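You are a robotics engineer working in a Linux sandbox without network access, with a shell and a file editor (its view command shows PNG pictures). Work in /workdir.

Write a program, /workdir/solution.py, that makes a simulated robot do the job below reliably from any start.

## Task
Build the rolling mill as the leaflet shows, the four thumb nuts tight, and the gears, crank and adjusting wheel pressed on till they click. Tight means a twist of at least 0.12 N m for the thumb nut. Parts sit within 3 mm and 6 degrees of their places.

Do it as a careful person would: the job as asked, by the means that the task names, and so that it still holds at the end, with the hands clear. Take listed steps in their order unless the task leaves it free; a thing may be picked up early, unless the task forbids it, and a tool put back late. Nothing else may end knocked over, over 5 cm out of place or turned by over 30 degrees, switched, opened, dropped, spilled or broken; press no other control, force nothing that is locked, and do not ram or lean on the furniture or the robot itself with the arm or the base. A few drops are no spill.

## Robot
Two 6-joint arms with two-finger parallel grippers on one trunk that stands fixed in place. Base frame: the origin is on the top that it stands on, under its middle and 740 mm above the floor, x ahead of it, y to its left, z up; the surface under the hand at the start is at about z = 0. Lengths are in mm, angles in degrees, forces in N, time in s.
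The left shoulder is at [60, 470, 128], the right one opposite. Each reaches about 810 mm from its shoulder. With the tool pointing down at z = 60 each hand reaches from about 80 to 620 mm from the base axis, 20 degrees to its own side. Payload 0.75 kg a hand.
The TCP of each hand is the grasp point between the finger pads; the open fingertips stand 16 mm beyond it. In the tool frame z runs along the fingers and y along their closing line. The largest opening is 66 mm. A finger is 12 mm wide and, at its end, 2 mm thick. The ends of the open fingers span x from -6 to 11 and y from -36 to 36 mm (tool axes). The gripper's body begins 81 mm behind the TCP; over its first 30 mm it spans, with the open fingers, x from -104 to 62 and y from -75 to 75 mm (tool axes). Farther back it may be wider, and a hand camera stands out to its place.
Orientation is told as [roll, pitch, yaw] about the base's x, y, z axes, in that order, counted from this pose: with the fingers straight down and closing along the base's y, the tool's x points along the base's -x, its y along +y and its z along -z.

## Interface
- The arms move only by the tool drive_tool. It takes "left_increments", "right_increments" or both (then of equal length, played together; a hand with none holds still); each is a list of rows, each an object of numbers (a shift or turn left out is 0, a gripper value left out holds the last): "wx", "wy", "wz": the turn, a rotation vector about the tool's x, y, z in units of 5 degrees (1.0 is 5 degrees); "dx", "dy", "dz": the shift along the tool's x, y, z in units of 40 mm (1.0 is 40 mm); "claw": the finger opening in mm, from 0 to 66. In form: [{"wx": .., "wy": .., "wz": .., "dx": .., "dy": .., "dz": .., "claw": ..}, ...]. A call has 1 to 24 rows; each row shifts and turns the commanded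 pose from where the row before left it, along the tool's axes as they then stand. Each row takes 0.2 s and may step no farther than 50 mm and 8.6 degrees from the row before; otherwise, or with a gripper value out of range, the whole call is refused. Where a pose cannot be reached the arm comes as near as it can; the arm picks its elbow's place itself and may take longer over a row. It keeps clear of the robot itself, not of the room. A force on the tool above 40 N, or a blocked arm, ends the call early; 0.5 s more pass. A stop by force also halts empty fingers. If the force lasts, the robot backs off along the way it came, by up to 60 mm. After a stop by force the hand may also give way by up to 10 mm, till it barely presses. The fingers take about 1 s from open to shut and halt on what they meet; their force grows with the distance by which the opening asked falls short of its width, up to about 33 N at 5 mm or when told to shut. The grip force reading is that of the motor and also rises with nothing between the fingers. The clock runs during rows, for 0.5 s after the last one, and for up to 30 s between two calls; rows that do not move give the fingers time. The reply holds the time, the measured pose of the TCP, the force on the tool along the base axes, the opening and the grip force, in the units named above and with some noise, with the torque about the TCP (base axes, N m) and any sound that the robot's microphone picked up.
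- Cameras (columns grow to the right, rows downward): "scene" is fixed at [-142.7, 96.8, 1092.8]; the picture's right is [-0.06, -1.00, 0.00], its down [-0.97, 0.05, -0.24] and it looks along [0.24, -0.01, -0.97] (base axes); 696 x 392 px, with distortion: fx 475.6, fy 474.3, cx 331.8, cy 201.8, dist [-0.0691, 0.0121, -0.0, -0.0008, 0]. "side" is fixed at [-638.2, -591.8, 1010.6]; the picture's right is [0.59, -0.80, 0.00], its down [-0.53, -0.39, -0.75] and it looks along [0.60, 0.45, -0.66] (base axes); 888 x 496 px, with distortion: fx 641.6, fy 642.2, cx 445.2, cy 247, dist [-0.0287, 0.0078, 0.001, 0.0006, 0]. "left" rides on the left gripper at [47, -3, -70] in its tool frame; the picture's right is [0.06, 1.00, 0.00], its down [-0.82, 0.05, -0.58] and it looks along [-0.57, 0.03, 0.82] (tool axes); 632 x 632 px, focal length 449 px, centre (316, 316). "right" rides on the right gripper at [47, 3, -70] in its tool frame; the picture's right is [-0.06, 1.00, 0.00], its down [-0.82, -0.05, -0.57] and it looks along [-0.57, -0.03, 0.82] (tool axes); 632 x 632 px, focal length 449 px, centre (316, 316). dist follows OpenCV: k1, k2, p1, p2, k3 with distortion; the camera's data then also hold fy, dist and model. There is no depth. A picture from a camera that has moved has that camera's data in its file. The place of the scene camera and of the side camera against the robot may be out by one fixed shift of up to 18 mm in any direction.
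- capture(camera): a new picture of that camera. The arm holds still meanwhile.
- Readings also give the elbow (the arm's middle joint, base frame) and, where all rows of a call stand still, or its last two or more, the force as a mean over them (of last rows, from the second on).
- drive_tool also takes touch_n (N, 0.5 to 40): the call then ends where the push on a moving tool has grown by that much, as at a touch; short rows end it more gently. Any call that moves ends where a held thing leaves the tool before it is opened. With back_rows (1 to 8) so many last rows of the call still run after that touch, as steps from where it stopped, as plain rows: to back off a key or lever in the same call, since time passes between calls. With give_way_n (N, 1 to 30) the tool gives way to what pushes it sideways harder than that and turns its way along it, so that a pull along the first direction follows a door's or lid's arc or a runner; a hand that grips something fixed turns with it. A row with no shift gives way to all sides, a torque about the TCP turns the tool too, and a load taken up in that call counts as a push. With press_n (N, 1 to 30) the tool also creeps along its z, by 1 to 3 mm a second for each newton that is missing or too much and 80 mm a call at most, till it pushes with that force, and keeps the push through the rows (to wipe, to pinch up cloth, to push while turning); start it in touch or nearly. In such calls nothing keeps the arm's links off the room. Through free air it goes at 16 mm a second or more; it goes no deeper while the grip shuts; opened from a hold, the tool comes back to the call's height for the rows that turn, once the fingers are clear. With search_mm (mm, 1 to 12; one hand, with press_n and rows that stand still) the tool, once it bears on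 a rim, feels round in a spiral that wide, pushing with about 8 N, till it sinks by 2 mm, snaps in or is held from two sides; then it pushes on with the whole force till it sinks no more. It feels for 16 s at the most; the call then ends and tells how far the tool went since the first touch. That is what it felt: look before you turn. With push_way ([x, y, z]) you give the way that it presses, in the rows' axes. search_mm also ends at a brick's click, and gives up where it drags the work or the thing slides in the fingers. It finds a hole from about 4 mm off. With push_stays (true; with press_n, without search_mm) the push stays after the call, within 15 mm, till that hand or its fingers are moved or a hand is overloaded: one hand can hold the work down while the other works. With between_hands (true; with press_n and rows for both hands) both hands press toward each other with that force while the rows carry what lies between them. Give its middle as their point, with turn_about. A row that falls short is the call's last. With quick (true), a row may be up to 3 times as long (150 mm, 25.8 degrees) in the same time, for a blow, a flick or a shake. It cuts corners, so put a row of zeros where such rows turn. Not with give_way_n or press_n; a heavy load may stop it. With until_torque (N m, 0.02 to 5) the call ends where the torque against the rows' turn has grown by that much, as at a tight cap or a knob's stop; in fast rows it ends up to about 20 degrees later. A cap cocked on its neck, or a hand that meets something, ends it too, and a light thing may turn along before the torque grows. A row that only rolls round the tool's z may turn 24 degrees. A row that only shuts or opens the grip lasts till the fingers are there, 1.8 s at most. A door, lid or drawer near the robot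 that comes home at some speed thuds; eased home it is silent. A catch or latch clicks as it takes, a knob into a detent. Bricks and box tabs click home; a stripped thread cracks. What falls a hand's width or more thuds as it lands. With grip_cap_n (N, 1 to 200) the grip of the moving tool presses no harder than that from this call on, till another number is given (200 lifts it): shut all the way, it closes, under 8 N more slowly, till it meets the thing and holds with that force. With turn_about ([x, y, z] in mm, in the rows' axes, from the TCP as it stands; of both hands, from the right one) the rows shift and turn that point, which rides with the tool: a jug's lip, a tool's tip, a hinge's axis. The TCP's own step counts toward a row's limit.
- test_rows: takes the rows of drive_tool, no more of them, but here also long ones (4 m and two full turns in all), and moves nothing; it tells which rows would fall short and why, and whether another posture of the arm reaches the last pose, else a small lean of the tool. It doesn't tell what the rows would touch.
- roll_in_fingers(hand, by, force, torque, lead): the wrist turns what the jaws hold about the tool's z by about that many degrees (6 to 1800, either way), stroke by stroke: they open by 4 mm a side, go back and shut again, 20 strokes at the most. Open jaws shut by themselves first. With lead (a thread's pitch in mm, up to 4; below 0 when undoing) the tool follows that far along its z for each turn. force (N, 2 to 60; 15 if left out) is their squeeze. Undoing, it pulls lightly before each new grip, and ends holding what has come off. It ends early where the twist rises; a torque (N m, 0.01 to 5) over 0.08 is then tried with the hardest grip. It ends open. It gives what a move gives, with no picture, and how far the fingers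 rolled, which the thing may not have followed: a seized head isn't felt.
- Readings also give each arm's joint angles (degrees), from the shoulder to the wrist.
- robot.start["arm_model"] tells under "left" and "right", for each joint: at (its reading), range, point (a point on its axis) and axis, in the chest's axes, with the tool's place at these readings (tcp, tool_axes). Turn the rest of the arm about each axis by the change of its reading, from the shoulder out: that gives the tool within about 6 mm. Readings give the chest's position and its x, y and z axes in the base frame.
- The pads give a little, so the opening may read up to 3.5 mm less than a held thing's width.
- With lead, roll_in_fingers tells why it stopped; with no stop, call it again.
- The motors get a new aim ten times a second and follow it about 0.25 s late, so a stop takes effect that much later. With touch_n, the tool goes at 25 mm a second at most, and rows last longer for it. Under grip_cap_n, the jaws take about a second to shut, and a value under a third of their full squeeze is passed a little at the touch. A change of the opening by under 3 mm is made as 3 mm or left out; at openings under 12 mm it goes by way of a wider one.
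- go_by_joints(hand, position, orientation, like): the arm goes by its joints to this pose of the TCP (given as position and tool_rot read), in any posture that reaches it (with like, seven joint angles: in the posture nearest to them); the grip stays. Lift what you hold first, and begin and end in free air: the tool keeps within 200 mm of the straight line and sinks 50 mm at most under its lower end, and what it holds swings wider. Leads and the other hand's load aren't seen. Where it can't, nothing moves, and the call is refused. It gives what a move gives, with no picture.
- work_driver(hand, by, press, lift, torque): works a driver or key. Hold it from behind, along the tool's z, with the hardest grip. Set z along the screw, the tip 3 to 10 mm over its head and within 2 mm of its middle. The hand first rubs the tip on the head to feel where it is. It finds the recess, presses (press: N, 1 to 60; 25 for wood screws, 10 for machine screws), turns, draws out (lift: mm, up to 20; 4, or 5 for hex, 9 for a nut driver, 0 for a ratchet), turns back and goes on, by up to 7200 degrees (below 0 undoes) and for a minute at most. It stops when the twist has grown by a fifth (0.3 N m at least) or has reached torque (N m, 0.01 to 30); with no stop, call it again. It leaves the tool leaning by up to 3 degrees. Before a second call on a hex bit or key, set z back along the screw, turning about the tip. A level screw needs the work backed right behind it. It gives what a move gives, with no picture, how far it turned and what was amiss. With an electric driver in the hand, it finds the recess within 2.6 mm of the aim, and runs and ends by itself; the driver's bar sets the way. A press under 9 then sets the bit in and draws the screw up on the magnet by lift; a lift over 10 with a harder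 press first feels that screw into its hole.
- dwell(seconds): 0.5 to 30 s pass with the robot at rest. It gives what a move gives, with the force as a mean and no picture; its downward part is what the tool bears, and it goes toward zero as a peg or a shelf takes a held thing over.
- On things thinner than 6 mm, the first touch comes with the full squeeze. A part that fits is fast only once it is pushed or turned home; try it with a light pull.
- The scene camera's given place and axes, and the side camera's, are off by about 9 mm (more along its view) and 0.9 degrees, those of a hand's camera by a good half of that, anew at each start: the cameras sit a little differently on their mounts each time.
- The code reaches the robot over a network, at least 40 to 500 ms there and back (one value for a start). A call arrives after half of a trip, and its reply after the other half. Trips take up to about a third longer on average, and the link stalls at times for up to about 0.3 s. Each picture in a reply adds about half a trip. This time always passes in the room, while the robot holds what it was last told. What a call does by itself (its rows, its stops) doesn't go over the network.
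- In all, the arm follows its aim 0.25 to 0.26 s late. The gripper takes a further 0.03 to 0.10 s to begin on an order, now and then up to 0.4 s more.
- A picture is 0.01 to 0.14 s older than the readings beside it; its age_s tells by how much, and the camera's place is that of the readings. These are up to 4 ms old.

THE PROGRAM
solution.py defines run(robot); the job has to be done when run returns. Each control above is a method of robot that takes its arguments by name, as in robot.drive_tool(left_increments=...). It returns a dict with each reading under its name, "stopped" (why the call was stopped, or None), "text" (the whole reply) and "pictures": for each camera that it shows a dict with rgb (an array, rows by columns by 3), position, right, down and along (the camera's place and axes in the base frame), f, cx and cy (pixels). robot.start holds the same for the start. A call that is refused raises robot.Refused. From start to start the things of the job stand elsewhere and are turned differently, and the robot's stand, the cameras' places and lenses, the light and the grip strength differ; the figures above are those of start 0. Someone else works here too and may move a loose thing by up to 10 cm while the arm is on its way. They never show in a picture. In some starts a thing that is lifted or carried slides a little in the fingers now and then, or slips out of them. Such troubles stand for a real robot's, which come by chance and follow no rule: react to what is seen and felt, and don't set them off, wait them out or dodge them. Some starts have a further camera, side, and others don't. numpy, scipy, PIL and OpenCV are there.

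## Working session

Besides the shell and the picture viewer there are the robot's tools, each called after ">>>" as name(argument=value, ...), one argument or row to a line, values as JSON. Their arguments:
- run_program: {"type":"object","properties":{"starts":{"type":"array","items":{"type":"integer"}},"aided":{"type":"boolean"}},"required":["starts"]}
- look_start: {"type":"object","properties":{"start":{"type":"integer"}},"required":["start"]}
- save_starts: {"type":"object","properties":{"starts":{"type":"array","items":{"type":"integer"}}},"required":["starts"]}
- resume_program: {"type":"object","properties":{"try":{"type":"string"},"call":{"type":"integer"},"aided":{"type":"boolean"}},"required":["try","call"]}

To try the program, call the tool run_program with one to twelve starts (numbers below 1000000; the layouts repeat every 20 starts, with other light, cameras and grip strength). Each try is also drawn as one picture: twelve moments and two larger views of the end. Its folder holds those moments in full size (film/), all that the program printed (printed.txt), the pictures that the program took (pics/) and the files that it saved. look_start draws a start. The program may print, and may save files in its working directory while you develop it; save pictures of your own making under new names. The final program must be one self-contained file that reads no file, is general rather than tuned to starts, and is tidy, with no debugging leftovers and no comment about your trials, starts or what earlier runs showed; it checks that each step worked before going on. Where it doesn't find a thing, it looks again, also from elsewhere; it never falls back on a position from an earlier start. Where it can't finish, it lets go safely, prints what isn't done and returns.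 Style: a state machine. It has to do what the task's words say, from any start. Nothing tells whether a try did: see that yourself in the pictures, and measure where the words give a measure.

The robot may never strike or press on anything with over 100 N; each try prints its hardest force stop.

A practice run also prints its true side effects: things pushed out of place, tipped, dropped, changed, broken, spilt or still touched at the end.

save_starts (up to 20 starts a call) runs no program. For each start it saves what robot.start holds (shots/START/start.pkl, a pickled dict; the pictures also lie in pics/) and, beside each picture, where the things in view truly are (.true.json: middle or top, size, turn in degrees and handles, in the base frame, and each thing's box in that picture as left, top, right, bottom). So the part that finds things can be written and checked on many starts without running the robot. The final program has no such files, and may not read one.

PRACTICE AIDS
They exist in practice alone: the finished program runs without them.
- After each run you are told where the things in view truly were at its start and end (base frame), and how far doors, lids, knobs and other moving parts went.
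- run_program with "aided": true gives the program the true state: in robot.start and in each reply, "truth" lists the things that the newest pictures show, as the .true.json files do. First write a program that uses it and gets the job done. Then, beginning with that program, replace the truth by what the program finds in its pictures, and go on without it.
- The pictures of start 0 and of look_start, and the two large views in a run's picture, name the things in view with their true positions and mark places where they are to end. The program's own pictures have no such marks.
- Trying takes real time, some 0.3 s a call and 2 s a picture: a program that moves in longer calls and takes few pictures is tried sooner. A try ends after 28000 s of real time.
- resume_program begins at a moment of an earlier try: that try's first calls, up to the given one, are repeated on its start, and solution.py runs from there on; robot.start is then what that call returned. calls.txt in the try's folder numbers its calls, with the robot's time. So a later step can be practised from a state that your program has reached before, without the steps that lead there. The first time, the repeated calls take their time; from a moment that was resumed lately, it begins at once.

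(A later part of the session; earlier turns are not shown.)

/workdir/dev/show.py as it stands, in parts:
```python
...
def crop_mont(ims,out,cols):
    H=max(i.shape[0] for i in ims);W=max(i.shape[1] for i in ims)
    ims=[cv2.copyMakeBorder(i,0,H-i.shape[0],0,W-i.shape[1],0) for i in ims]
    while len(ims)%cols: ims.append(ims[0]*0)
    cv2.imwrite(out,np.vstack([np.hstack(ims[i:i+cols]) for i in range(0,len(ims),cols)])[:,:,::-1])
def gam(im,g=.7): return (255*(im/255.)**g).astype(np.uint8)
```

```bash
cd /workdir; cat dev/base.py dev/lib0.py dev/kin.py dev/lib1.py; cat dev/geo1.py; cat solution.py | head -150
```

```text
import dataclasses, functools, itertools, pickle, sys, time, os
import cv2, numpy as np
from scipy.spatial.transform import Rotation
np.set_printoptions(precision=2,suppress=True,linewidth=170)
def src(*names):
    import glob
    for n in names:
        f=glob.glob(f'/workdir/src/{n}_*.py')[0]; exec(compile(open(f).read(),f,'exec'),globals())
exec(open('/workdir/dev/show.py').read())
def overlay(v,items,s=3,margin=14,size=None,flip=True):
    """crop around the shapes, with edge points drawn"""
    U=[];Tr=[]
    for sh,T in items:
        P,A,rows=v.visible(sh,T)
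        if len(P)==0: continue
        px,n,_,_=v.linearise(T,P,A); o,t=v.match(px,n,.8); U.append(px);Tr.append(t)
    if not U: return np.zeros((50,50,3),np.uint8)
    U=np.vstack(U);Tr=np.concatenate(Tr)
    lo=np.maximum(U.min(0)-margin,0).astype(int);hi=np.minimum(U.max(0)+margin,v.size).astype(int)
    if size: s=size/(hi-lo).max()
    im=gam(cv2.resize(v.rgb[lo[1]:hi[1],lo[0]:hi[0]],None,fx=s,fy=s,interpolation=cv2.INTER_CUBIC))
    for u,t in zip(U,Tr):
        q=(u-lo+.5)*s-.5; cv2.circle(im,(int(q[0]*8),int(q[1]*8)),6,(0,255,0) if t>.5 else (255,0,255),-1,cv2.LINE_8,3)
    return im[::-1,::-1].copy() if flip else im
import numpy as np, pickle, time
from scipy.spatial.transform import Rotation as Rot
R0=np.diag([-1.,1,-1])
def rpy2R(r): return Rot.from_euler('xyz',r,degrees=True).as_matrix()@R0
def R2rpy(R): return Rot.from_matrix(R@R0).as_euler('xyz',degrees=True)
def pose(r,h): return np.array(r[h+'_position'],float),rpy2R(r[h+'_tool_rot'])
def rows_between(p0,Ra,p1,Rb,step=45.,turn=8.,claw=None):
    rv=Rot.from_matrix(Ra.T@Rb).as_rotvec()
    n=max(1,int(np.ceil(max(np.linalg.norm(p1-p0)/step,np.degrees(np.linalg.norm(rv))/turn))))
    rows=[];R=Ra
    for i in range(n):
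        d=R.T@(p1-p0)/n/40; w=np.degrees(rv)/n/5
        row=dict(dx=d[0],dy=d[1],dz=d[2],wx=w[0],wy=w[1],wz=w[2])
        if claw is not None: row['claw']=claw
        rows.append({k:float(v) for k,v in row.items()})
        R=R@Rot.from_rotvec(rv/n).as_matrix()
    return rows
def rx(a): c,s=np.cos(a),np.sin(a); return np.array([[1,0,0],[0,c,-s],[0,s,c]])
def ry(a): c,s=np.cos(a),np.sin(a); return np.array([[c,0,s],[0,1,0],[-s,0,c]])
def rz(a): c,s=np.cos(a),np.sin(a); return np.array([[c,-s,0],[s,c,0],[0,0,1]])
SG={'left':-1,'right':1}
WT=np.array([[0,0,1.],[0,1,0],[-1,0,0]])
def fk(h,q,L=(59.55,300,300,199.7)):
    s=SG[h]; q=np.radians(q)
    if len(q)==7: q=np.delete(q,2)
    R=rz(s*q[0])@ry(q[1]); p=np.array([60,-470*s,128.])+R@[L[0],0,L[1]]
    R=R@ry(q[2]-np.pi/2); p=p+R@[L[2],0,0]
    R=R@rx(s*q[3])@ry(q[4])@rx(s*q[5])
    return p+R@[L[3],0,0],R@WT
def ik(h,p,R):
    s=SG[h]; w=p-199.7*R[:,2]-np.array([60,-470*s,128.])
    a=np.arctan2(w[1],w[0]); r=np.hypot(w[0],w[1]); D=np.hypot(r,w[2]); U=np.hypot(59.55,300)
    c=(U*U+D*D-300*300)/(2*U*D)
    if abs(c)>1: return None
    up=np.arctan2(r,w[2])-np.arccos(c); q2=up-np.arctan2(59.55,300)
    fx,fz=r-U*np.sin(up),w[2]-U*np.cos(up); pit=-np.arctan2(fz,fx)
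    M=(rz(a)@ry(pit)).T@R@WT.T
    q5=np.arccos(np.clip(M[0,0],-1,1)); q4=np.arctan2(M[1,0],-M[2,0]); q6=np.arctan2(M[0,1],M[0,2])
    return np.degrees([s*a,q2,pit-q2+np.pi/2,s*q4,q5,s*q6])
class Dev:
    def __init__(s,robot):
        s.robot=robot; s.r=robot.start; s.cmd={h:pose(robot.start,h) for h in('left','right')}; s.log=[]; s.shots=[]
    def drive(s,h,rows,**k):
        r=s.robot.drive_tool(**{h+'_increments':rows},**k); s.r=r
        s.log.append((h,rows,k,{a:b for a,b in r.items() if a not in('pictures','truth')}))
        return r
    def mv(s,h,p,R,claw=None,quiet=False,step=45.,**k):
        p=np.array(p,float); R=np.array(R,float)
        if R.shape==(3,): R=rpy2R(R)
        rows=rows_between(*s.cmd[h],p,R,claw=claw,step=step)
        for i in range(0,len(rows),24): r=s.drive(h,rows[i:i+24],**k)
        s.cmd[h]=(p,R)
        if not quiet: print(h,np.round(p,1),np.round(R2rpy(R),1),'->',r[h+'_position'],r[h+'_tool_rot'],r[h+'_wrist_force'],r['stopped'], r['t'])
        return r
    def cap(s,c,tag=''):
        r=s.robot.capture(camera=c); p=r['pictures'][c]
        s.shots.append(dict(cam=c,tag=tag,pic=p,read={a:b for a,b in s.r.items() if a not in('pictures','truth')},truth=r.get('truth'),cmd=s.cmd.get(c)))
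        return p
    def save(s): pickle.dump(dict(shots=s.shots,log=s.log,start={a:b for a,b in s.robot.start.items()}),open('data.pkl','wb'))
def view(target,dist,rpy,v=190):
    R=rpy2R(rpy); al=np.array([-.574,0,.819]); dn=np.array([-.819,0,-.574])
    ray=al+dn*(v-316)/449; ray/=np.linalg.norm(ray)
    return np.array(target)-R@(np.array([47,0,-70])+ray*dist),R
LIM=np.array([[-175,175],[-104,70],[2,178],[-175,175],[-105,126],[-175,175]])
def okq(q,m=3): return q is not None and (q>LIM[:,0]+m).all() and (q<LIM[:,1]-m).all()
def jmv(s,h,p,R,claw=None):
    p=np.array(p,float); R=np.array(R,float)
    if R.shape==(3,): R=rpy2R(R)
    q0=ik(h,*s.cmd[h]); q1=ik(h,p,R)
    if not okq(q1): print('skip',h,p,q1); return None
    n=1
    while True:
        P=[s.cmd[h]]+[fk(h,q0+(q1-q0)*t) for t in np.linspace(0,1,n+1)[1:-1]]+[(p,R)]
        rows=sum([rows_between(*P[i],*P[i+1],claw=claw) for i in range(n)],[])
        if len(rows)==n: break
        n+=1
    rows+=[{},{}]
    for i in range(0,len(rows),24):
        tr=s.robot.test_rows(**{h+'_increments':rows[i:i+24]})
        if 'short' in tr['text']:
            print(h,p,tr['text'])
            if i==0: return None
            raise RuntimeError('short')
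        r=s.drive(h,rows[i:i+24])
    s.cmd[h]=(p,R)
    print(h,np.round(p,1),np.round(R2rpy(R),1),'->',r[h+'_position'],r[h+'_tool_rot'],r[h+'_wrist_force'],r['stopped'], r['t'])
    if r['stopped'] or np.linalg.norm(r[h+'_position']-p)>20: raise RuntimeError('off')
    return r
Dev.jmv=jmv
exec(open('/workdir/dev/base.py').read()); src('10','20','40')
from scipy.optimize import least_squares
run='/workdir/runs/005_start8'
S=[s for s in pickle.load(open(run+'/data.pkl','rb'))['shots']]
CAM=pickle.load(open(run+'/cams.pkl','rb'))
VV={}
def V(i):
    if i not in VV:
        VV[i]=v=View(S[i]['pic'],CAM[i]); g=cv2.GaussianBlur(cv2.cvtColor(v.rgb,cv2.COLOR_RGB2GRAY),(0,0),2)
        n,lab=cv2.connectedComponents(cv2.morphologyEx((g<26).astype(np.uint8),cv2.MORPH_OPEN,np.ones((9,9))))
        v.blind=cv2.dilate(np.isin(lab,[k for k in (lab[290,40],lab[280,600]) if k]).astype(np.uint8),np.ones((13,13)))
    return VV[i]
def fixed(build,par,counts):
    """build with the sample counts of an earlier build"""
    old=Shape.count; it=iter(counts) if counts else None; rec=[]
    def cnt(self,l):
        n=next(it) if it else old(self,l); rec.append(n); return n
    Shape.count=cnt
    try: sh=build(**par)
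    finally: Shape.count=old
    return sh,rec
def geofit(build,par,free,obs,doubt=(1.5,1.5,1.5,.5,.5,.5),blurs=(3,2,2,1.5,1,1,.8,.8),sig=2.):
    """obs: [(view, prior pose)]"""
    par=dict(par); p0=dict(par); poses=[T for v,T in obs]; K=np.linalg.inv(spread(*doubt))
    for blur in blurs:
        sh,cn=fixed(build,par,None); alt=[fixed(build,{**par,k:par[k]+.01},cn)[0] for k in free]
        n=len(free);N=n+6*len(obs);H=np.zeros((N,N));g=np.zeros(N);sc=[]
        for j,(v,T0) in enumerate(obs):
            T=poses[j];sl=slice(n+6*j,n+6*j+6);H[sl,sl]+=K;g[sl]-=K@to_twist(inverse(T0)@T)
            P,A,rows=v.visible(sh,T)
            if len(P)<8: sc.append(0);continue
            px,nr,rates,st=v.linearise(T,P,A);o,t=v.match(px,nr,blur);eye=(inverse(T)@v.pose)[:3,3]
            Jp=np.array([np.clip(((a.outline(eye)[0][rows]-P)/.01),-3,3)*rates[:,:3] for a in alt]).sum(2).T
            L=sh.table[rows,11]*np.minimum(st*sh.spacing,5);w=L*t;runs=sh.table[rows,12].astype(int);sc.append(w.sum()/L.sum())
            w=w/(15+np.bincount(runs,w)[runs])/(.4*blur)**2
            J=np.hstack([Jp,rates]);idx=np.r_[np.arange(n),np.arange(sl.start,sl.stop)]
            H[np.ix_(idx,idx)]+=J.T@(J*w[:,None]);g[idx]+=J.T@(w*o)
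        H[:n,:n]+=np.eye(n)/sig**2;g[:n]-=np.array([par[k]-p0[k] for k in free])/sig**2
        d=np.linalg.solve(H,g)
        for i,k in enumerate(free): par[k]+=d[i]
        poses=[T@from_twist(d[n+6*j:n+6*j+6]) for j,T in enumerate(poses)]
    sd=np.sqrt(np.diag(np.linalg.inv(H)))
    print(' '.join('%s=%.2f(%.2f)'%(k,par[k],sd[i]) for i,k in enumerate(free))); print('scores',np.array(sc))
    print('mean dev',np.mean([to_twist(inverse(T0)@T) for (v,T0),T in zip(obs,poses)],0))
    return par,build(**par),poses
import numpy as np, pickle, time
from scipy.spatial.transform import Rotation as Rot
R0=np.diag([-1.,1,-1])
def rpy2R(r): return Rot.from_euler('xyz',r,degrees=True).as_matrix()@R0
def R2rpy(R): return Rot.from_matrix(R@R0).as_euler('xyz',degrees=True)
def pose(r,h): return np.array(r[h+'_position'],float),rpy2R(r[h+'_tool_rot'])
def rows_between(p0,Ra,p1,Rb,step=45.,turn=8.,claw=None):
    rv=Rot.from_matrix(Ra.T@Rb).as_rotvec()
    n=max(1,int(np.ceil(max(np.linalg.norm(p1-p0)/step,np.degrees(np.linalg.norm(rv))/turn))))
    rows=[];R=Ra
    for i in range(n):
        d=R.T@(p1-p0)/n/40; w=np.degrees(rv)/n/5
        row=dict(dx=d[0],dy=d[1],dz=d[2],wx=w[0],wy=w[1],wz=w[2])
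        if claw is not None: row['claw']=claw
        rows.append({k:float(v) for k,v in row.items()})
        R=R@Rot.from_rotvec(rv/n).as_matrix()
    return rows
def rx(a): c,s=np.cos(a),np.sin(a); return np.array([[1,0,0],[0,c,-s],[0,s,c]])
def ry(a): c,s=np.cos(a),np.sin(a); return np.array([[c,0,s],[0,1,0],[-s,0,c]])
def rz(a): c,s=np.cos(a),np.sin(a); return np.array([[c,-s,0],[s,c,0],[0,0,1]])
SG={'left':-1,'right':1}
WT=np.array([[0,0,1.],[0,1,0],[-1,0,0]])
def fk(h,q,L=(59.55,300,300,199.7)):
    s=SG[h]; q=np.radians(q)
    if len(q)==7: q=np.delete(q,2)
    R=rz(s*q[0])@ry(q[1]); p=np.array([60,-470*s,128.])+R@[L[0],0,L[1]]
    R=R@ry(q[2]-np.pi/2); p=p+R@[L[2],0,0]
    R=R@rx(s*q[3])@ry(q[4])@rx(s*q[5])
    return p+R@[L[3],0,0],R@WT
def ik(h,p,R):
    s=SG[h]; w=p-199.7*R[:,2]-np.array([60,-470*s,128.])
    a=np.arctan2(w[1],w[0]); r=np.hypot(w[0],w[1]); D=np.hypot(r,w[2]); U=np.hypot(59.55,300)
    c=(U*U+D*D-300*300)/(2*U*D)
    if abs(c)>1: return None
    up=np.arctan2(r,w[2])-np.arccos(c); q2=up-np.arctan2(59.55,300)
    fx,fz=r-U*np.sin(up),w[2]-U*np.cos(up); pit=-np.arctan2(fz,fx)
    M=(rz(a)@ry(pit)).T@R@WT.T
    q5=np.arccos(np.clip(M[0,0],-1,1)); q4=np.arctan2(M[1,0],-M[2,0]); q6=np.arctan2(M[0,1],M[0,2])
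    return np.degrees([s*a,q2,pit-q2+np.pi/2,s*q4,q5,s*q6])
class Dev:
    def __init__(s,robot):
        s.robot=robot; s.r=robot.start; s.cmd={h:pose(robot.start,h) for h in('left','right')}; s.log=[]; s.shots=[]
    def drive(s,h,rows,**k):
        r=s.robot.drive_tool(**{h+'_increments':rows},**k); s.r=r
        s.log.append((h,rows,k,{a:b for a,b in r.items() if a not in('pictures','truth')}))
        return r
    def mv(s,h,p,R,claw=None,quiet=False,step=45.,**k):
        p=np.array(p,float); R=np.array(R,float)
        if R.shape==(3,): R=rpy2R(R)
        rows=rows_between(*s.cmd[h],p,R,claw=claw,step=step)
        for i in range(0,len(rows),24): r=s.drive(h,rows[i:i+24],**k)
        s.cmd[h]=(p,R)
        if not quiet: print(h,np.round(p,1),np.round(R2rpy(R),1),'->',r[h+'_position'],r[h+'_tool_rot'],r[h+'_wrist_force'],r['stopped'], r['t'])
        return r
    def cap(s,c,tag=''):
        r=s.robot.capture(camera=c); p=r['pictures'][c]
        s.shots.append(dict(cam=c,tag=tag,pic=p,read={a:b for a,b in s.r.items() if a not in('pictures','truth')},truth=r.get('truth'),cmd=s.cmd.get(c)))
        return p
    def save(s): pickle.dump(dict(shots=s.shots,log=s.log,start={a:b for a,b in s.robot.start.items()}),open('data.pkl','wb'))
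def view(target,dist,rpy,v=190):
    R=rpy2R(rpy); al=np.array([-.574,0,.819]); dn=np.array([-.819,0,-.574])
    ray=al+dn*(v-316)/449; ray/=np.linalg.norm(ray)
    return np.array(target)-R@(np.array([47,0,-70])+ray*dist),R
LIM=np.array([[-175,175],[-104,70],[2,178],[-175,175],[-105,126],[-175,175]])
def okq(q,m=3): return q is not None and (q>LIM[:,0]+m).all() and (q<LIM[:,1]-m).all()
def jmv(s,h,p,R,claw=None):
    p=np.array(p,float); R=np.array(R,float)
    if R.shape==(3,): R=rpy2R(R)
    q0=ik(h,*s.cmd[h]); q1=ik(h,p,R)
    if not okq(q1): print('skip',h,p,q1); return None
    n=1
    while True:
        P=[s.cmd[h]]+[fk(h,q0+(q1-q0)*t) for t in np.linspace(0,1,n+1)[1:-1]]+[(p,R)]
        rows=sum([rows_between(*P[i],*P[i+1],claw=claw) for i in range(n)],[])
        if len(rows)==n: break
        n+=1
    rows+=[{},{}]
    for i in range(0,len(rows),24):
        tr=s.robot.test_rows(**{h+'_increments':rows[i:i+24]})
        if 'short' in tr['text']:
            print(h,p,tr['text'])
            if i==0: return None
            raise RuntimeError('short')
        r=s.drive(h,rows[i:i+24])
    s.cmd[h]=(p,R)
    print(h,np.round(p,1),np.round(R2rpy(R),1),'->',r[h+'_position'],r[h+'_tool_rot'],r[h+'_wrist_force'],r['stopped'], r['t'])
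    if r['stopped'] or np.linalg.norm(r[h+'_position']-p)>20: raise RuntimeError('off')
    return r
Dev.jmv=jmv
def run(robot):
  d=Dev(robot); out=[]
  try:
    h='right';p=np.array([170,-30,190.]);R=rpy2R([0,0,90])
    d.jmv(h,[220,-250,260],[0,0,60]); d.jmv(h,p,R)
    def step(p,tag,wait=0,**k):
        rows=rows_between(*d.cmd[h],p,R)+[{}]*wait; r=d.drive(h,rows,**k); d.cmd[h]=(p.copy(),R)
        out.append((tag,p.copy(),r))
    for ax in(0,1,2):
        for k in range(30): p[ax]+=.4; step(p,ax)
        for k in range(30): p[ax]-=.4; step(p,ax)
    for k in range(30): p[2]-=2; p[1]-=3; step(p,3)
  finally: pickle.dump(out,open('lag.pkl','wb'))
```

View /workdir/start0/pics/000_scene.png

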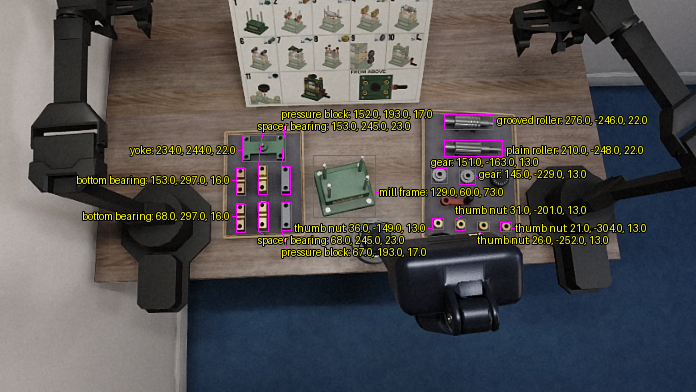

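View /workdir/start0/pics/000_side.png

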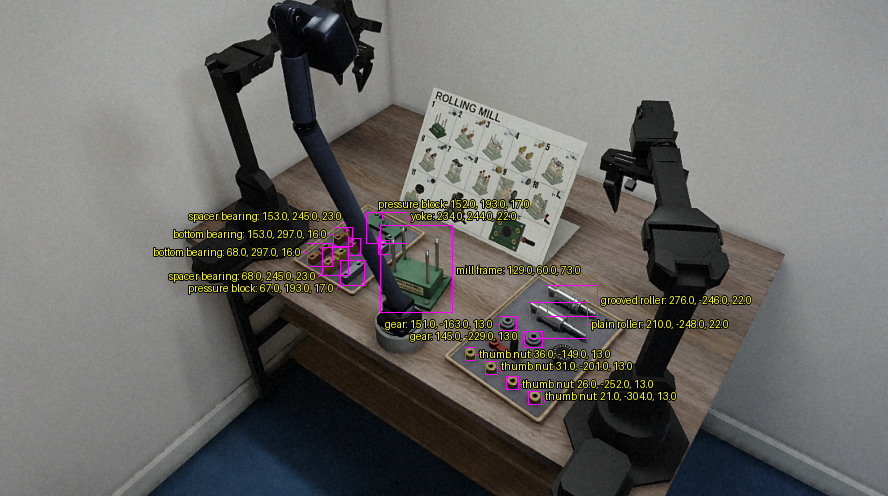

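```bash
cd /workdir; ls pics runs/003_start0 runs/003_start0/pics runs/004_start8/pics | head -150; cat dev/show.py dev/mont.py; cat shots/0/pics/000_scene.true.json | head -60; python3 -c "
import pickle
s=pickle.load(open('shots/0/start.pkl','rb'))
for k,v in s.items():
    if k not in ('pictures',): print(k, str(v)[:1500])
"
```

```text
pics:
a.png
b.png
leaf.png
m0.png
m12.png
m18.png
m6.png

runs/003_start0:
calls.txt
film
film.png
pics
printed.txt
solution.py

runs/003_start0/pics:
000_left.json
000_left.png
000_right.json
000_right.png
000_scene.json
000_scene.png
000_side.json
000_side.png
004_right.json
004_right.png
006_right.json
006_right.png
009_right.json
009_right.png
011_right.json
011_right.png
013_right.json
013_right.png
017_right.json
017_right.png
019_right.json
019_right.png
024_left.json
024_left.png
026_left.json
026_left.png
028_left.json
028_left.png
031_left.json
031_left.png
034_left.json
034_left.png
036_left.json
036_left.png
038_left.json
038_left.png

runs/004_start8/pics:
000_left.json
000_left.png
000_right.json
000_right.png
000_scene.json
000_scene.png
000_side.json
000_side.png
004_right.json
004_right.png
008_right.json
008_right.png
011_right.json
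011_right.png
015_right.json
015_right.png
018_right.json
018_right.png
022_right.json
022_right.png
024_right.json
024_right.png
026_right.json
026_right.png
029_right.json
029_right.png
031_right.json
031_right.png
033_right.json
033_right.png
036_right.json
036_right.png
038_right.json
038_right.png
041_right.json
041_right.png
043_right.json
043_right.png
045_right.json
045_right.png
050_right.json
050_right.png
055_right.json
055_right.png
058_right.json
058_right.png
062_right.json
062_right.png
065_right.json
065_right.png
069_right.json
069_right.png
072_right.json
072_right.png
075_right.json
075_right.png
079_right.json
079_right.png
082_right.json
082_right.png
086_right.json
086_right.png
089_right.json
089_right.png
092_right.json
092_right.png
096_right.json
096_right.png
099_right.json
099_right.png
102_right.json
102_right.png
106_right.json
106_right.png
112_left.json
112_left.png
115_left.json
115_left.png
119_left.json
119_left.png
122_left.json
122_left.png
126_left.json
126_left.png
129_left.json
129_left.png
132_left.json
132_left.png
134_left.json
134_left.png
136_left.json
136_left.png
138_left.json
138_left.png
import pickle,cv2,numpy as np,sys
def crop_mont(ims,out,cols):
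    H=max(i.shape[0] for i in ims);W=max(i.shape[1] for i in ims)
    ims=[cv2.copyMakeBorder(i,0,H-i.shape[0],0,W-i.shape[1],0) for i in ims]
    while len(ims)%cols: ims.append(ims[0]*0)
    cv2.imwrite(out,np.vstack([np.hstack(ims[i:i+cols]) for i in range(0,len(ims),cols)])[:,:,::-1])
def gam(im,g=.7): return (255*(im/255.)**g).astype(np.uint8)
import sys,cv2,numpy as np,glob,os
# mont.py out cols scale files...
out,cols,sc=sys.argv[1],int(sys.argv[2]),float(sys.argv[3])
ims=[]
for f in sys.argv[4:]:
    im=cv2.imread(f)
    im=cv2.resize(im,None,fx=sc,fy=sc,interpolation=cv2.INTER_AREA if sc<1 else cv2.INTER_CUBIC)
    if os.environ.get('ROT'): im=im[::-1,::-1].copy()
    cv2.putText(im,os.path.basename(f)[:-4],(3,12),0,0.45,(0,255,255),1)
    ims.append(im)
H=max(i.shape[0] for i in ims);W=max(i.shape[1] for i in ims)
ims=[cv2.copyMakeBorder(i,0,H-i.shape[0],0,W-i.shape[1],0) for i in ims]
while len(ims)%cols: ims.append(ims[0]*0)
cv2.imwrite(out,np.vstack([np.hstack(ims[i:i+cols]) for i in range(0,len(ims),cols)]))
{"time_s": 0.0, "things": [{"name": "mill frame", "centre": [129.0, 60.0, 73.0], "size": [124.0, 110.0, 145.0], "yaw": -80.0, "tilt": 0, "foot_top_z": [0.0, 145.0], "box": [313, 155, 375, 217]}, {"name": "bottom bearing", "centre": [68.0, 297.0, 16.0], "size": [18.0, 60.0, 20.0], "yaw": -90.0, "tilt": 0, "foot_top_z": [6.0, 26.0], "box": [236, 204, 245, 232]}, {"name": "bottom bearing", "centre": [153.0, 297.0, 16.0], "size": [18.0, 60.0, 20.0], "yaw": -90.0, "tilt": 0, "foot_top_z": [6.0, 26.0], "box": [236, 168, 245, 195]}, {"name": "spacer bearing", "centre": [68.0, 245.0, 23.0], "size": [18.0, 60.0, 33.0], "yaw": -90.0, "tilt": 0, "foot_top_z": [6.0, 39.0], "box": [258, 202, 268, 231]}, {"name": "spacer bearing", "centre": [153.0, 245.0, 23.0], "size":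 [18.0, 60.0, 33.0], "yaw": -90.0, "tilt": 0, "foot_top_z": [6.0, 39.0], "box": [258, 165, 267, 194]}, {"name": "pressure block", "centre": [67.0, 193.0, 17.0], "size": [18.0, 60.0, 21.0], "yaw": -90.0, "tilt": 0, "foot_top_z": [6.0, 27.0], "box": [281, 202, 291, 230]}, {"name": "pressure block", "centre": [152.0, 193.0, 17.0], "size": [18.0, 60.0, 21.0], "yaw": -90.0, "tilt": 0, "foot_top_z": [6.0, 27.0], "box": [281, 166, 290, 194]}, {"name": "plain roller", "centre": [210.0, -248.0, 22.0], "size": [32.0, 32.0, 134.0], "yaw": -5.0, "tilt": 90, "foot_top_z": [5.0, 39.0], "box": [444, 140, 502, 156]}, {"name": "grooved roller", "centre": [276.0, -246.0, 22.0], "size": [32.0, 32.0, 117.0], "yaw": -5.0, "tilt": 90, "foot_top_z": [5.0, 39.0], "box": [444, 114, 493, 129]}, {"name": "yoke", "centre": [234.0, 244.0, 22.0], "size": [98.0, 60.0, 32.0], "yaw": -90.0, "tilt": 0, "foot_top_z": [6.0, 38.0], "box": [242, 135, 285, 161]}, {"name": "thumb nut", "centre": [36.0, -149.0, 13.0], "size": [21.0, 21.0, 14.0], "yaw": -95.0, "tilt": 0, "foot_top_z": [6.0, 20.0], "box": [432, 218, 443, 229]}, {"name": "thumb nut", "centre": [31.0, -201.0, 13.0], "size": [21.0, 21.0, 14.0], "yaw": -95.0, "tilt": 0, "foot_top_z": [6.0, 20.0], "box": [455, 219, 465, 230]}, {"name": "thumb nut", "centre": [26.0, -252.0, 13.0], "size": [21.0, 21.0, 14.0], "yaw": -95.0, "tilt": 0, "foot_top_z": [6.0, 20.0], "box": [477, 221, 489, 231]}, {"name": "thumb nut", "centre": [21.0, -304.0, 13.0], "size": [21.0, 21.0, 14.0], "yaw": -95.0, "tilt": 0, "foot_top_z": [6.0, 20.0], "box": [500, 222, 511, 231]}, {"name": "gear", "centre": [151.0, -163.0, 13.0], "size": [32.0, 32.0, 14.0], "yaw": -95.0, "tilt": 0, "foot_top_z": [6.0, 20.0], "box": [431, 168, 447, 183]}, {"name": "gear", "centre": [145.0, -229.0, 13.0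], "size": [32.0, 32.0, 14.0], "yaw": -95.0, "tilt": 0, "foot_top_z": [6.0, 20.0], "box": [459, 169, 475, 184]}]}stopped None
text t: 0.0
left_position: [395.5, 471.2, 262.7]
left_tool_rot: [0.0, 1.1, 0.0]
left_wrist_force: [0.2, -0.3, 0.2]
left_wrist_torque: [-0.04, 0.0, -0.02]
left_grip_width: 65.9
left_gripper_force: 0.1
left_joint angles: [-0.2, -3.5, 0.0, 87.5, 0.0, 97.2, -0.2]
left_elbow: [101.0, 469.9, 430.9]
right_position: [323.2, -313.3, 270.0]
right_tool_rot: [-0.6, 0.9, 0.3]
right_wrist_force: [-0.2, 0.5, 0.7]
right_wrist_torque: [-0.01, 0.04, 0.0]
right_grip_width: 65.9
right_gripper_force: 0.1
right_joint angles: [30.7, -8.9, 0.0, 92.0, 0.0, 98.0, 30.4]
right_elbow: [70.9, -463.8, 434.1]
chest position: [0.1, -0.1, 127.9]
chest axes: [[1.0, 0.0, 0.0], [0.0, 1.0, 0.0], [0.0, 0.0, 1.0]]
t 0.0
left_position [395.5, 471.2, 262.7]
left_tool_rot [0.0, 1.1, 0.0]
left_wrist_force [0.2, -0.3, 0.2]
left_wrist_torque [-0.04, 0.0, -0.02]
left_grip_width 65.9
left_gripper_force 0.1
left_joint angles [-0.2, -3.5, 0.0, 87.5, 0.0, 97.2, -0.2]
left_elbow [101.0, 469.9, 430.9]
right_position [323.2, -313.3, 270.0]
right_tool_rot [-0.6, 0.9, 0.3]
right_wrist_force [-0.2, 0.5, 0.7]
right_wrist_torque [-0.01, 0.04, 0.0]
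right_grip_width 65.9
right_gripper_force 0.1
right_joint angles [30.7, -8.9, 0.0, 92.0, 0.0, 98.0, 30.4]
right_elbow [70.9, -463.8, 434.1]
chest position [0.1, -0.1, 127.9]
chest axes [[1.0, 0.0, 0.0], [0.0, 1.0, 0.0], [0.0, 0.0, 1.0]]
arm_model {'left': {'at': [-0.23, -3.49, 0.0, 87.47, 0.02, 97.16, -0.25], 'range': [[-175.0, 175.0], [-104.0, 70.0], [0.0, 0.0], [2.0, 178.0], [-175.0, 175.0], [-105.0, 126.0], [-175.0, 175.0]], 'point': [[60.0, 470.0, -48.0], [60.0, 470.0, 0.0], [60.0, 470.0, 0.0], [101.2, 470.2, 303.1], [300.1, 471.0, 324.1], [399.5, 471.4, 334.6], [397.5, 471.3, 229.8]], 'axis': [[0.0, 0.0, -1.0], [-0.004, 1.0, 0.0], [0.0, 0.0, 0.0], [-0.004, 1.0, 0.0], [-0.9945, -0.004, -0.1049], [-0.0039, 1.0, -0.0003], [0.0199, 0.0004, 0.9998]], 'slides': [False, False, False, False, False, False, False], 'tcp': [395.6, 471.3, 134.9], 'tool_axes': [[-0.9998, -0.0004, 0.0191], [-0.0004, 1.0, -0.0004], [-0.0191, -0.0004, -0.9998]]}, 'right': {'at': [30.75, -8.91, 0.0, 92.04, 0.01, 98.01, 30.41], 'range': [[-175.0, 175.0], [-104.0, 70.0], [0.0, 0.0], [2.0, 178.0], [-175.0, 175.0], [-105.0, 126.0], [-175.0, 175.0]], 'point': [[60.0, -470.0, -48.0], [60.0, -470.0, 0.0], [60.0, -470.0, 0.0], [70.6, -463.7, 305.6], [241.3, -362.2, 329.6], [326.6, -311.4, 341.6], [324.8, -312.5, 236.8]], 'axis': [[0.0, 0.0, 1.0], [-0.5113, 0.8594, 0.0], [0.0, 0.0, 0.0], [-0.5113, 0.8594, 0.0], [0.8532, 0.5076, 0.1197], [-0.5113, 0.8594, 0.0001], [-0.0171, -0.01, -0.9998]], 'slides': [False, False, False, False, False, False, False], 'tcp': [323.2, -313.4, 141.8], 'tool_axes': [[-0.9999, -0.005, 0.0163], [-0.0052, 0.9999, -0.01], [-0.0163, -0.01, -0.9998]]}}
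```

View /workdir/pics/leaf.png

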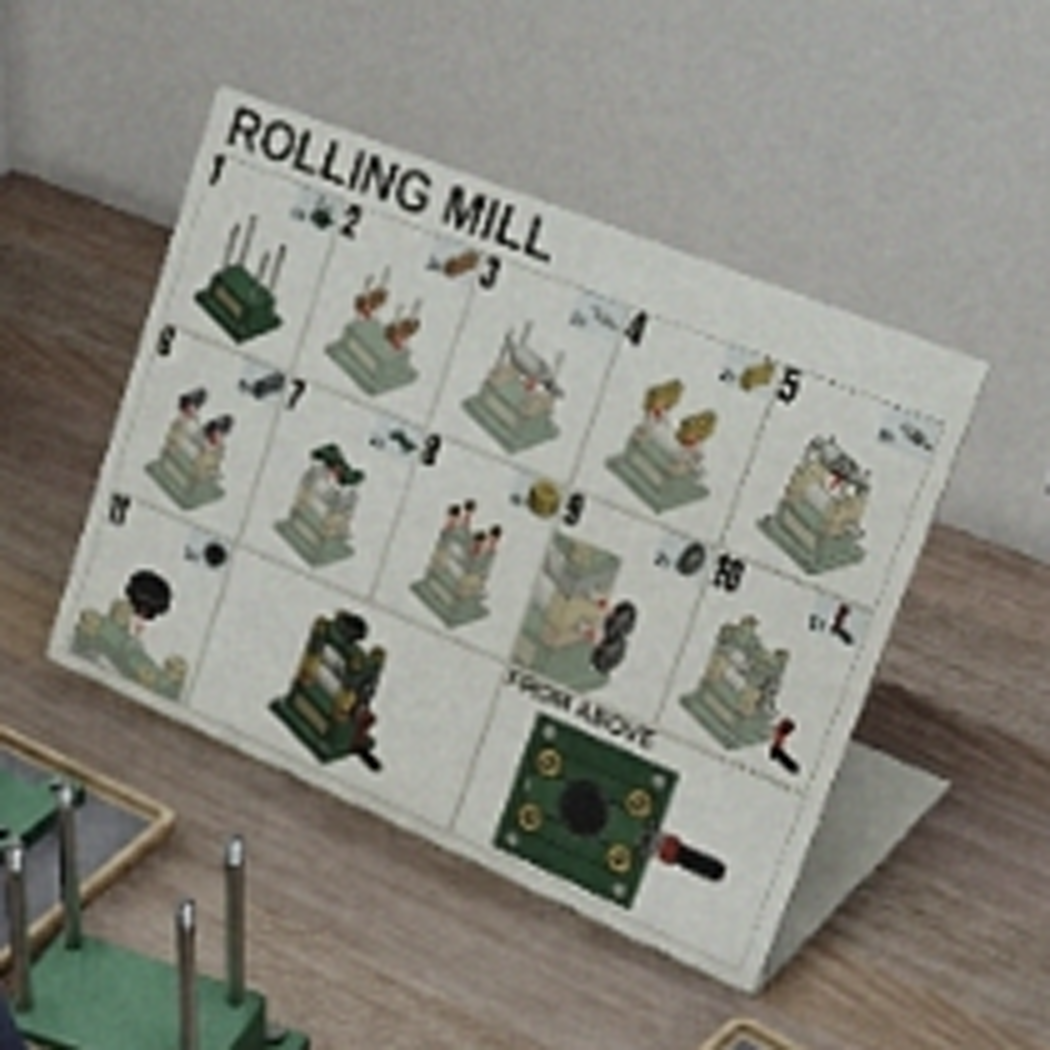

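```bash
cd /workdir; ls runs/005_start8/pics/*_right.png | tail -n +2 | sed -n '13,29p' > /tmp/l; ROT=1 python3 dev/mont.py pics/a.png 6 0.45 $(cat /tmp/l)
```

```text
(no output)
```

View /workdir/pics/a.png

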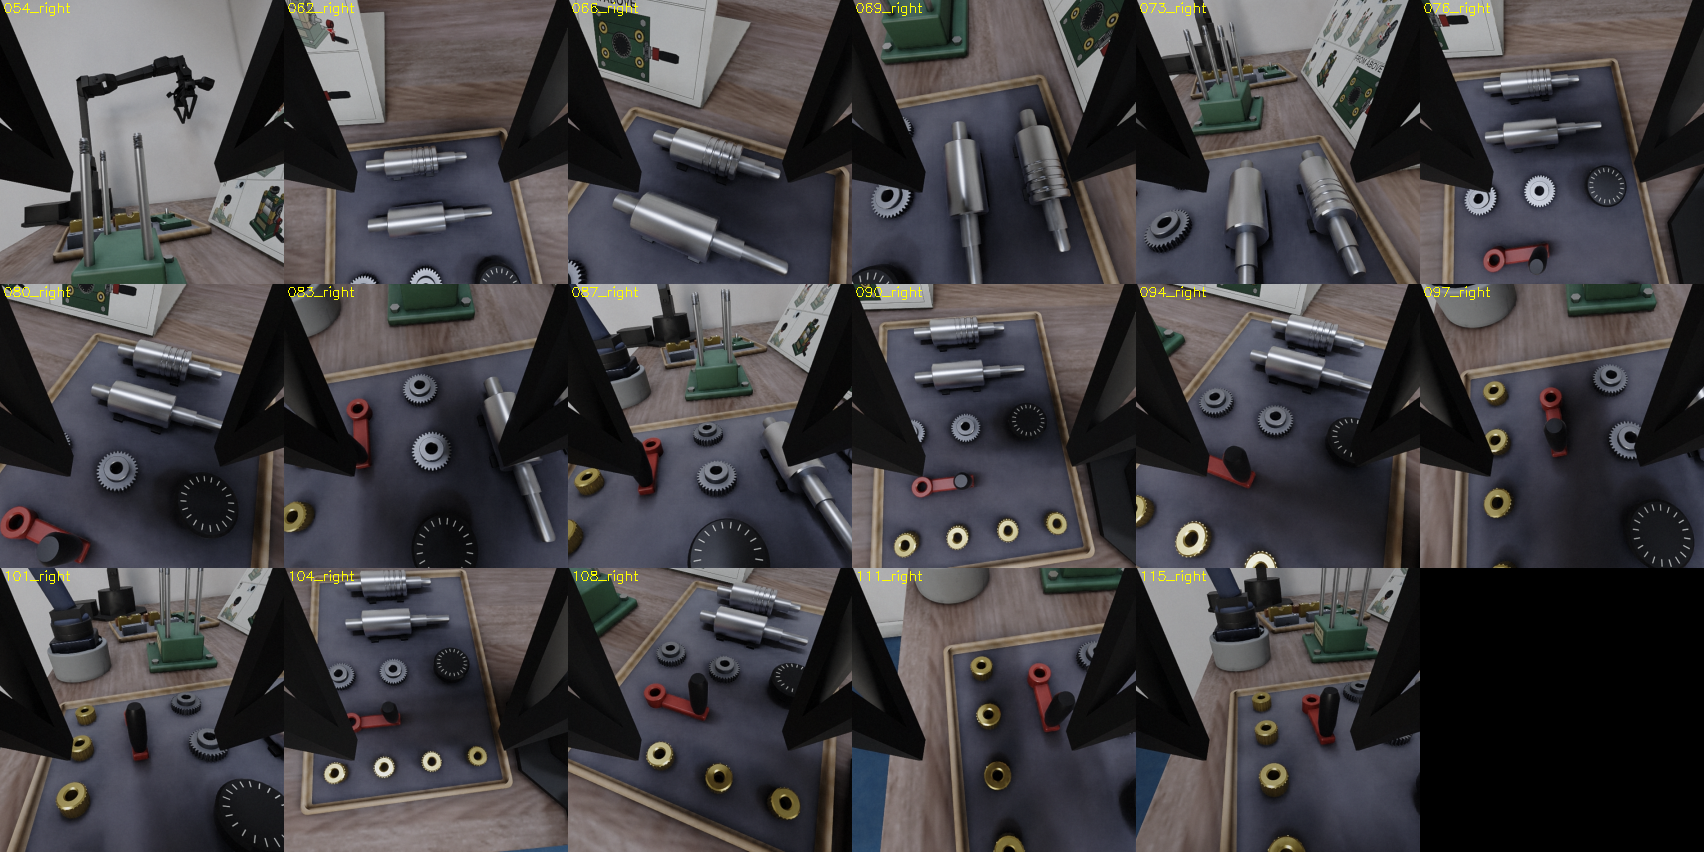

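```bash
cd /workdir; cat > /tmp/z.py <<'E'
exec(open('/workdir/dev/base.py').read())
P='/workdir/runs/005_start8/pics/'
def c(n,x,y,r,cell):
    im=cv2.imread(P+'%03d_right.png'%n)[::-1,::-1,::-1]
    x=int((x-284*cell[0])/.45);y=int((y-284*cell[1])/.45)
    im=cv2.copyMakeBorder(im,r,r,r,r,0)[y:y+2*r,x:x+2*r]
    return gam(cv2.resize(im,(420,420),interpolation=cv2.INTER_CUBIC),.55)
ims=[c(66,765,258,70,(2,0)),c(73,1352,255,60,(4,0)),c(83,540,520,70,(1,1)),c(80,118,470,60,(0,1)),
c(80,207,505,85,(0,1)),c(108,790,685,60,(2,2)),c(101,250,815,100,(0,2)),c(87,717,478,60,(2,1)),
c(101,72,800,50,(0,2)),c(115,1273,778,50,(4,2)),c(94,1191,538,50,(4,1)),c(80,45,535,110,(0,1))]
crop_mont(ims,'/workdir/pics/a.png',4)
E
python3 /tmp/z.py
```

```text
(no output)
```

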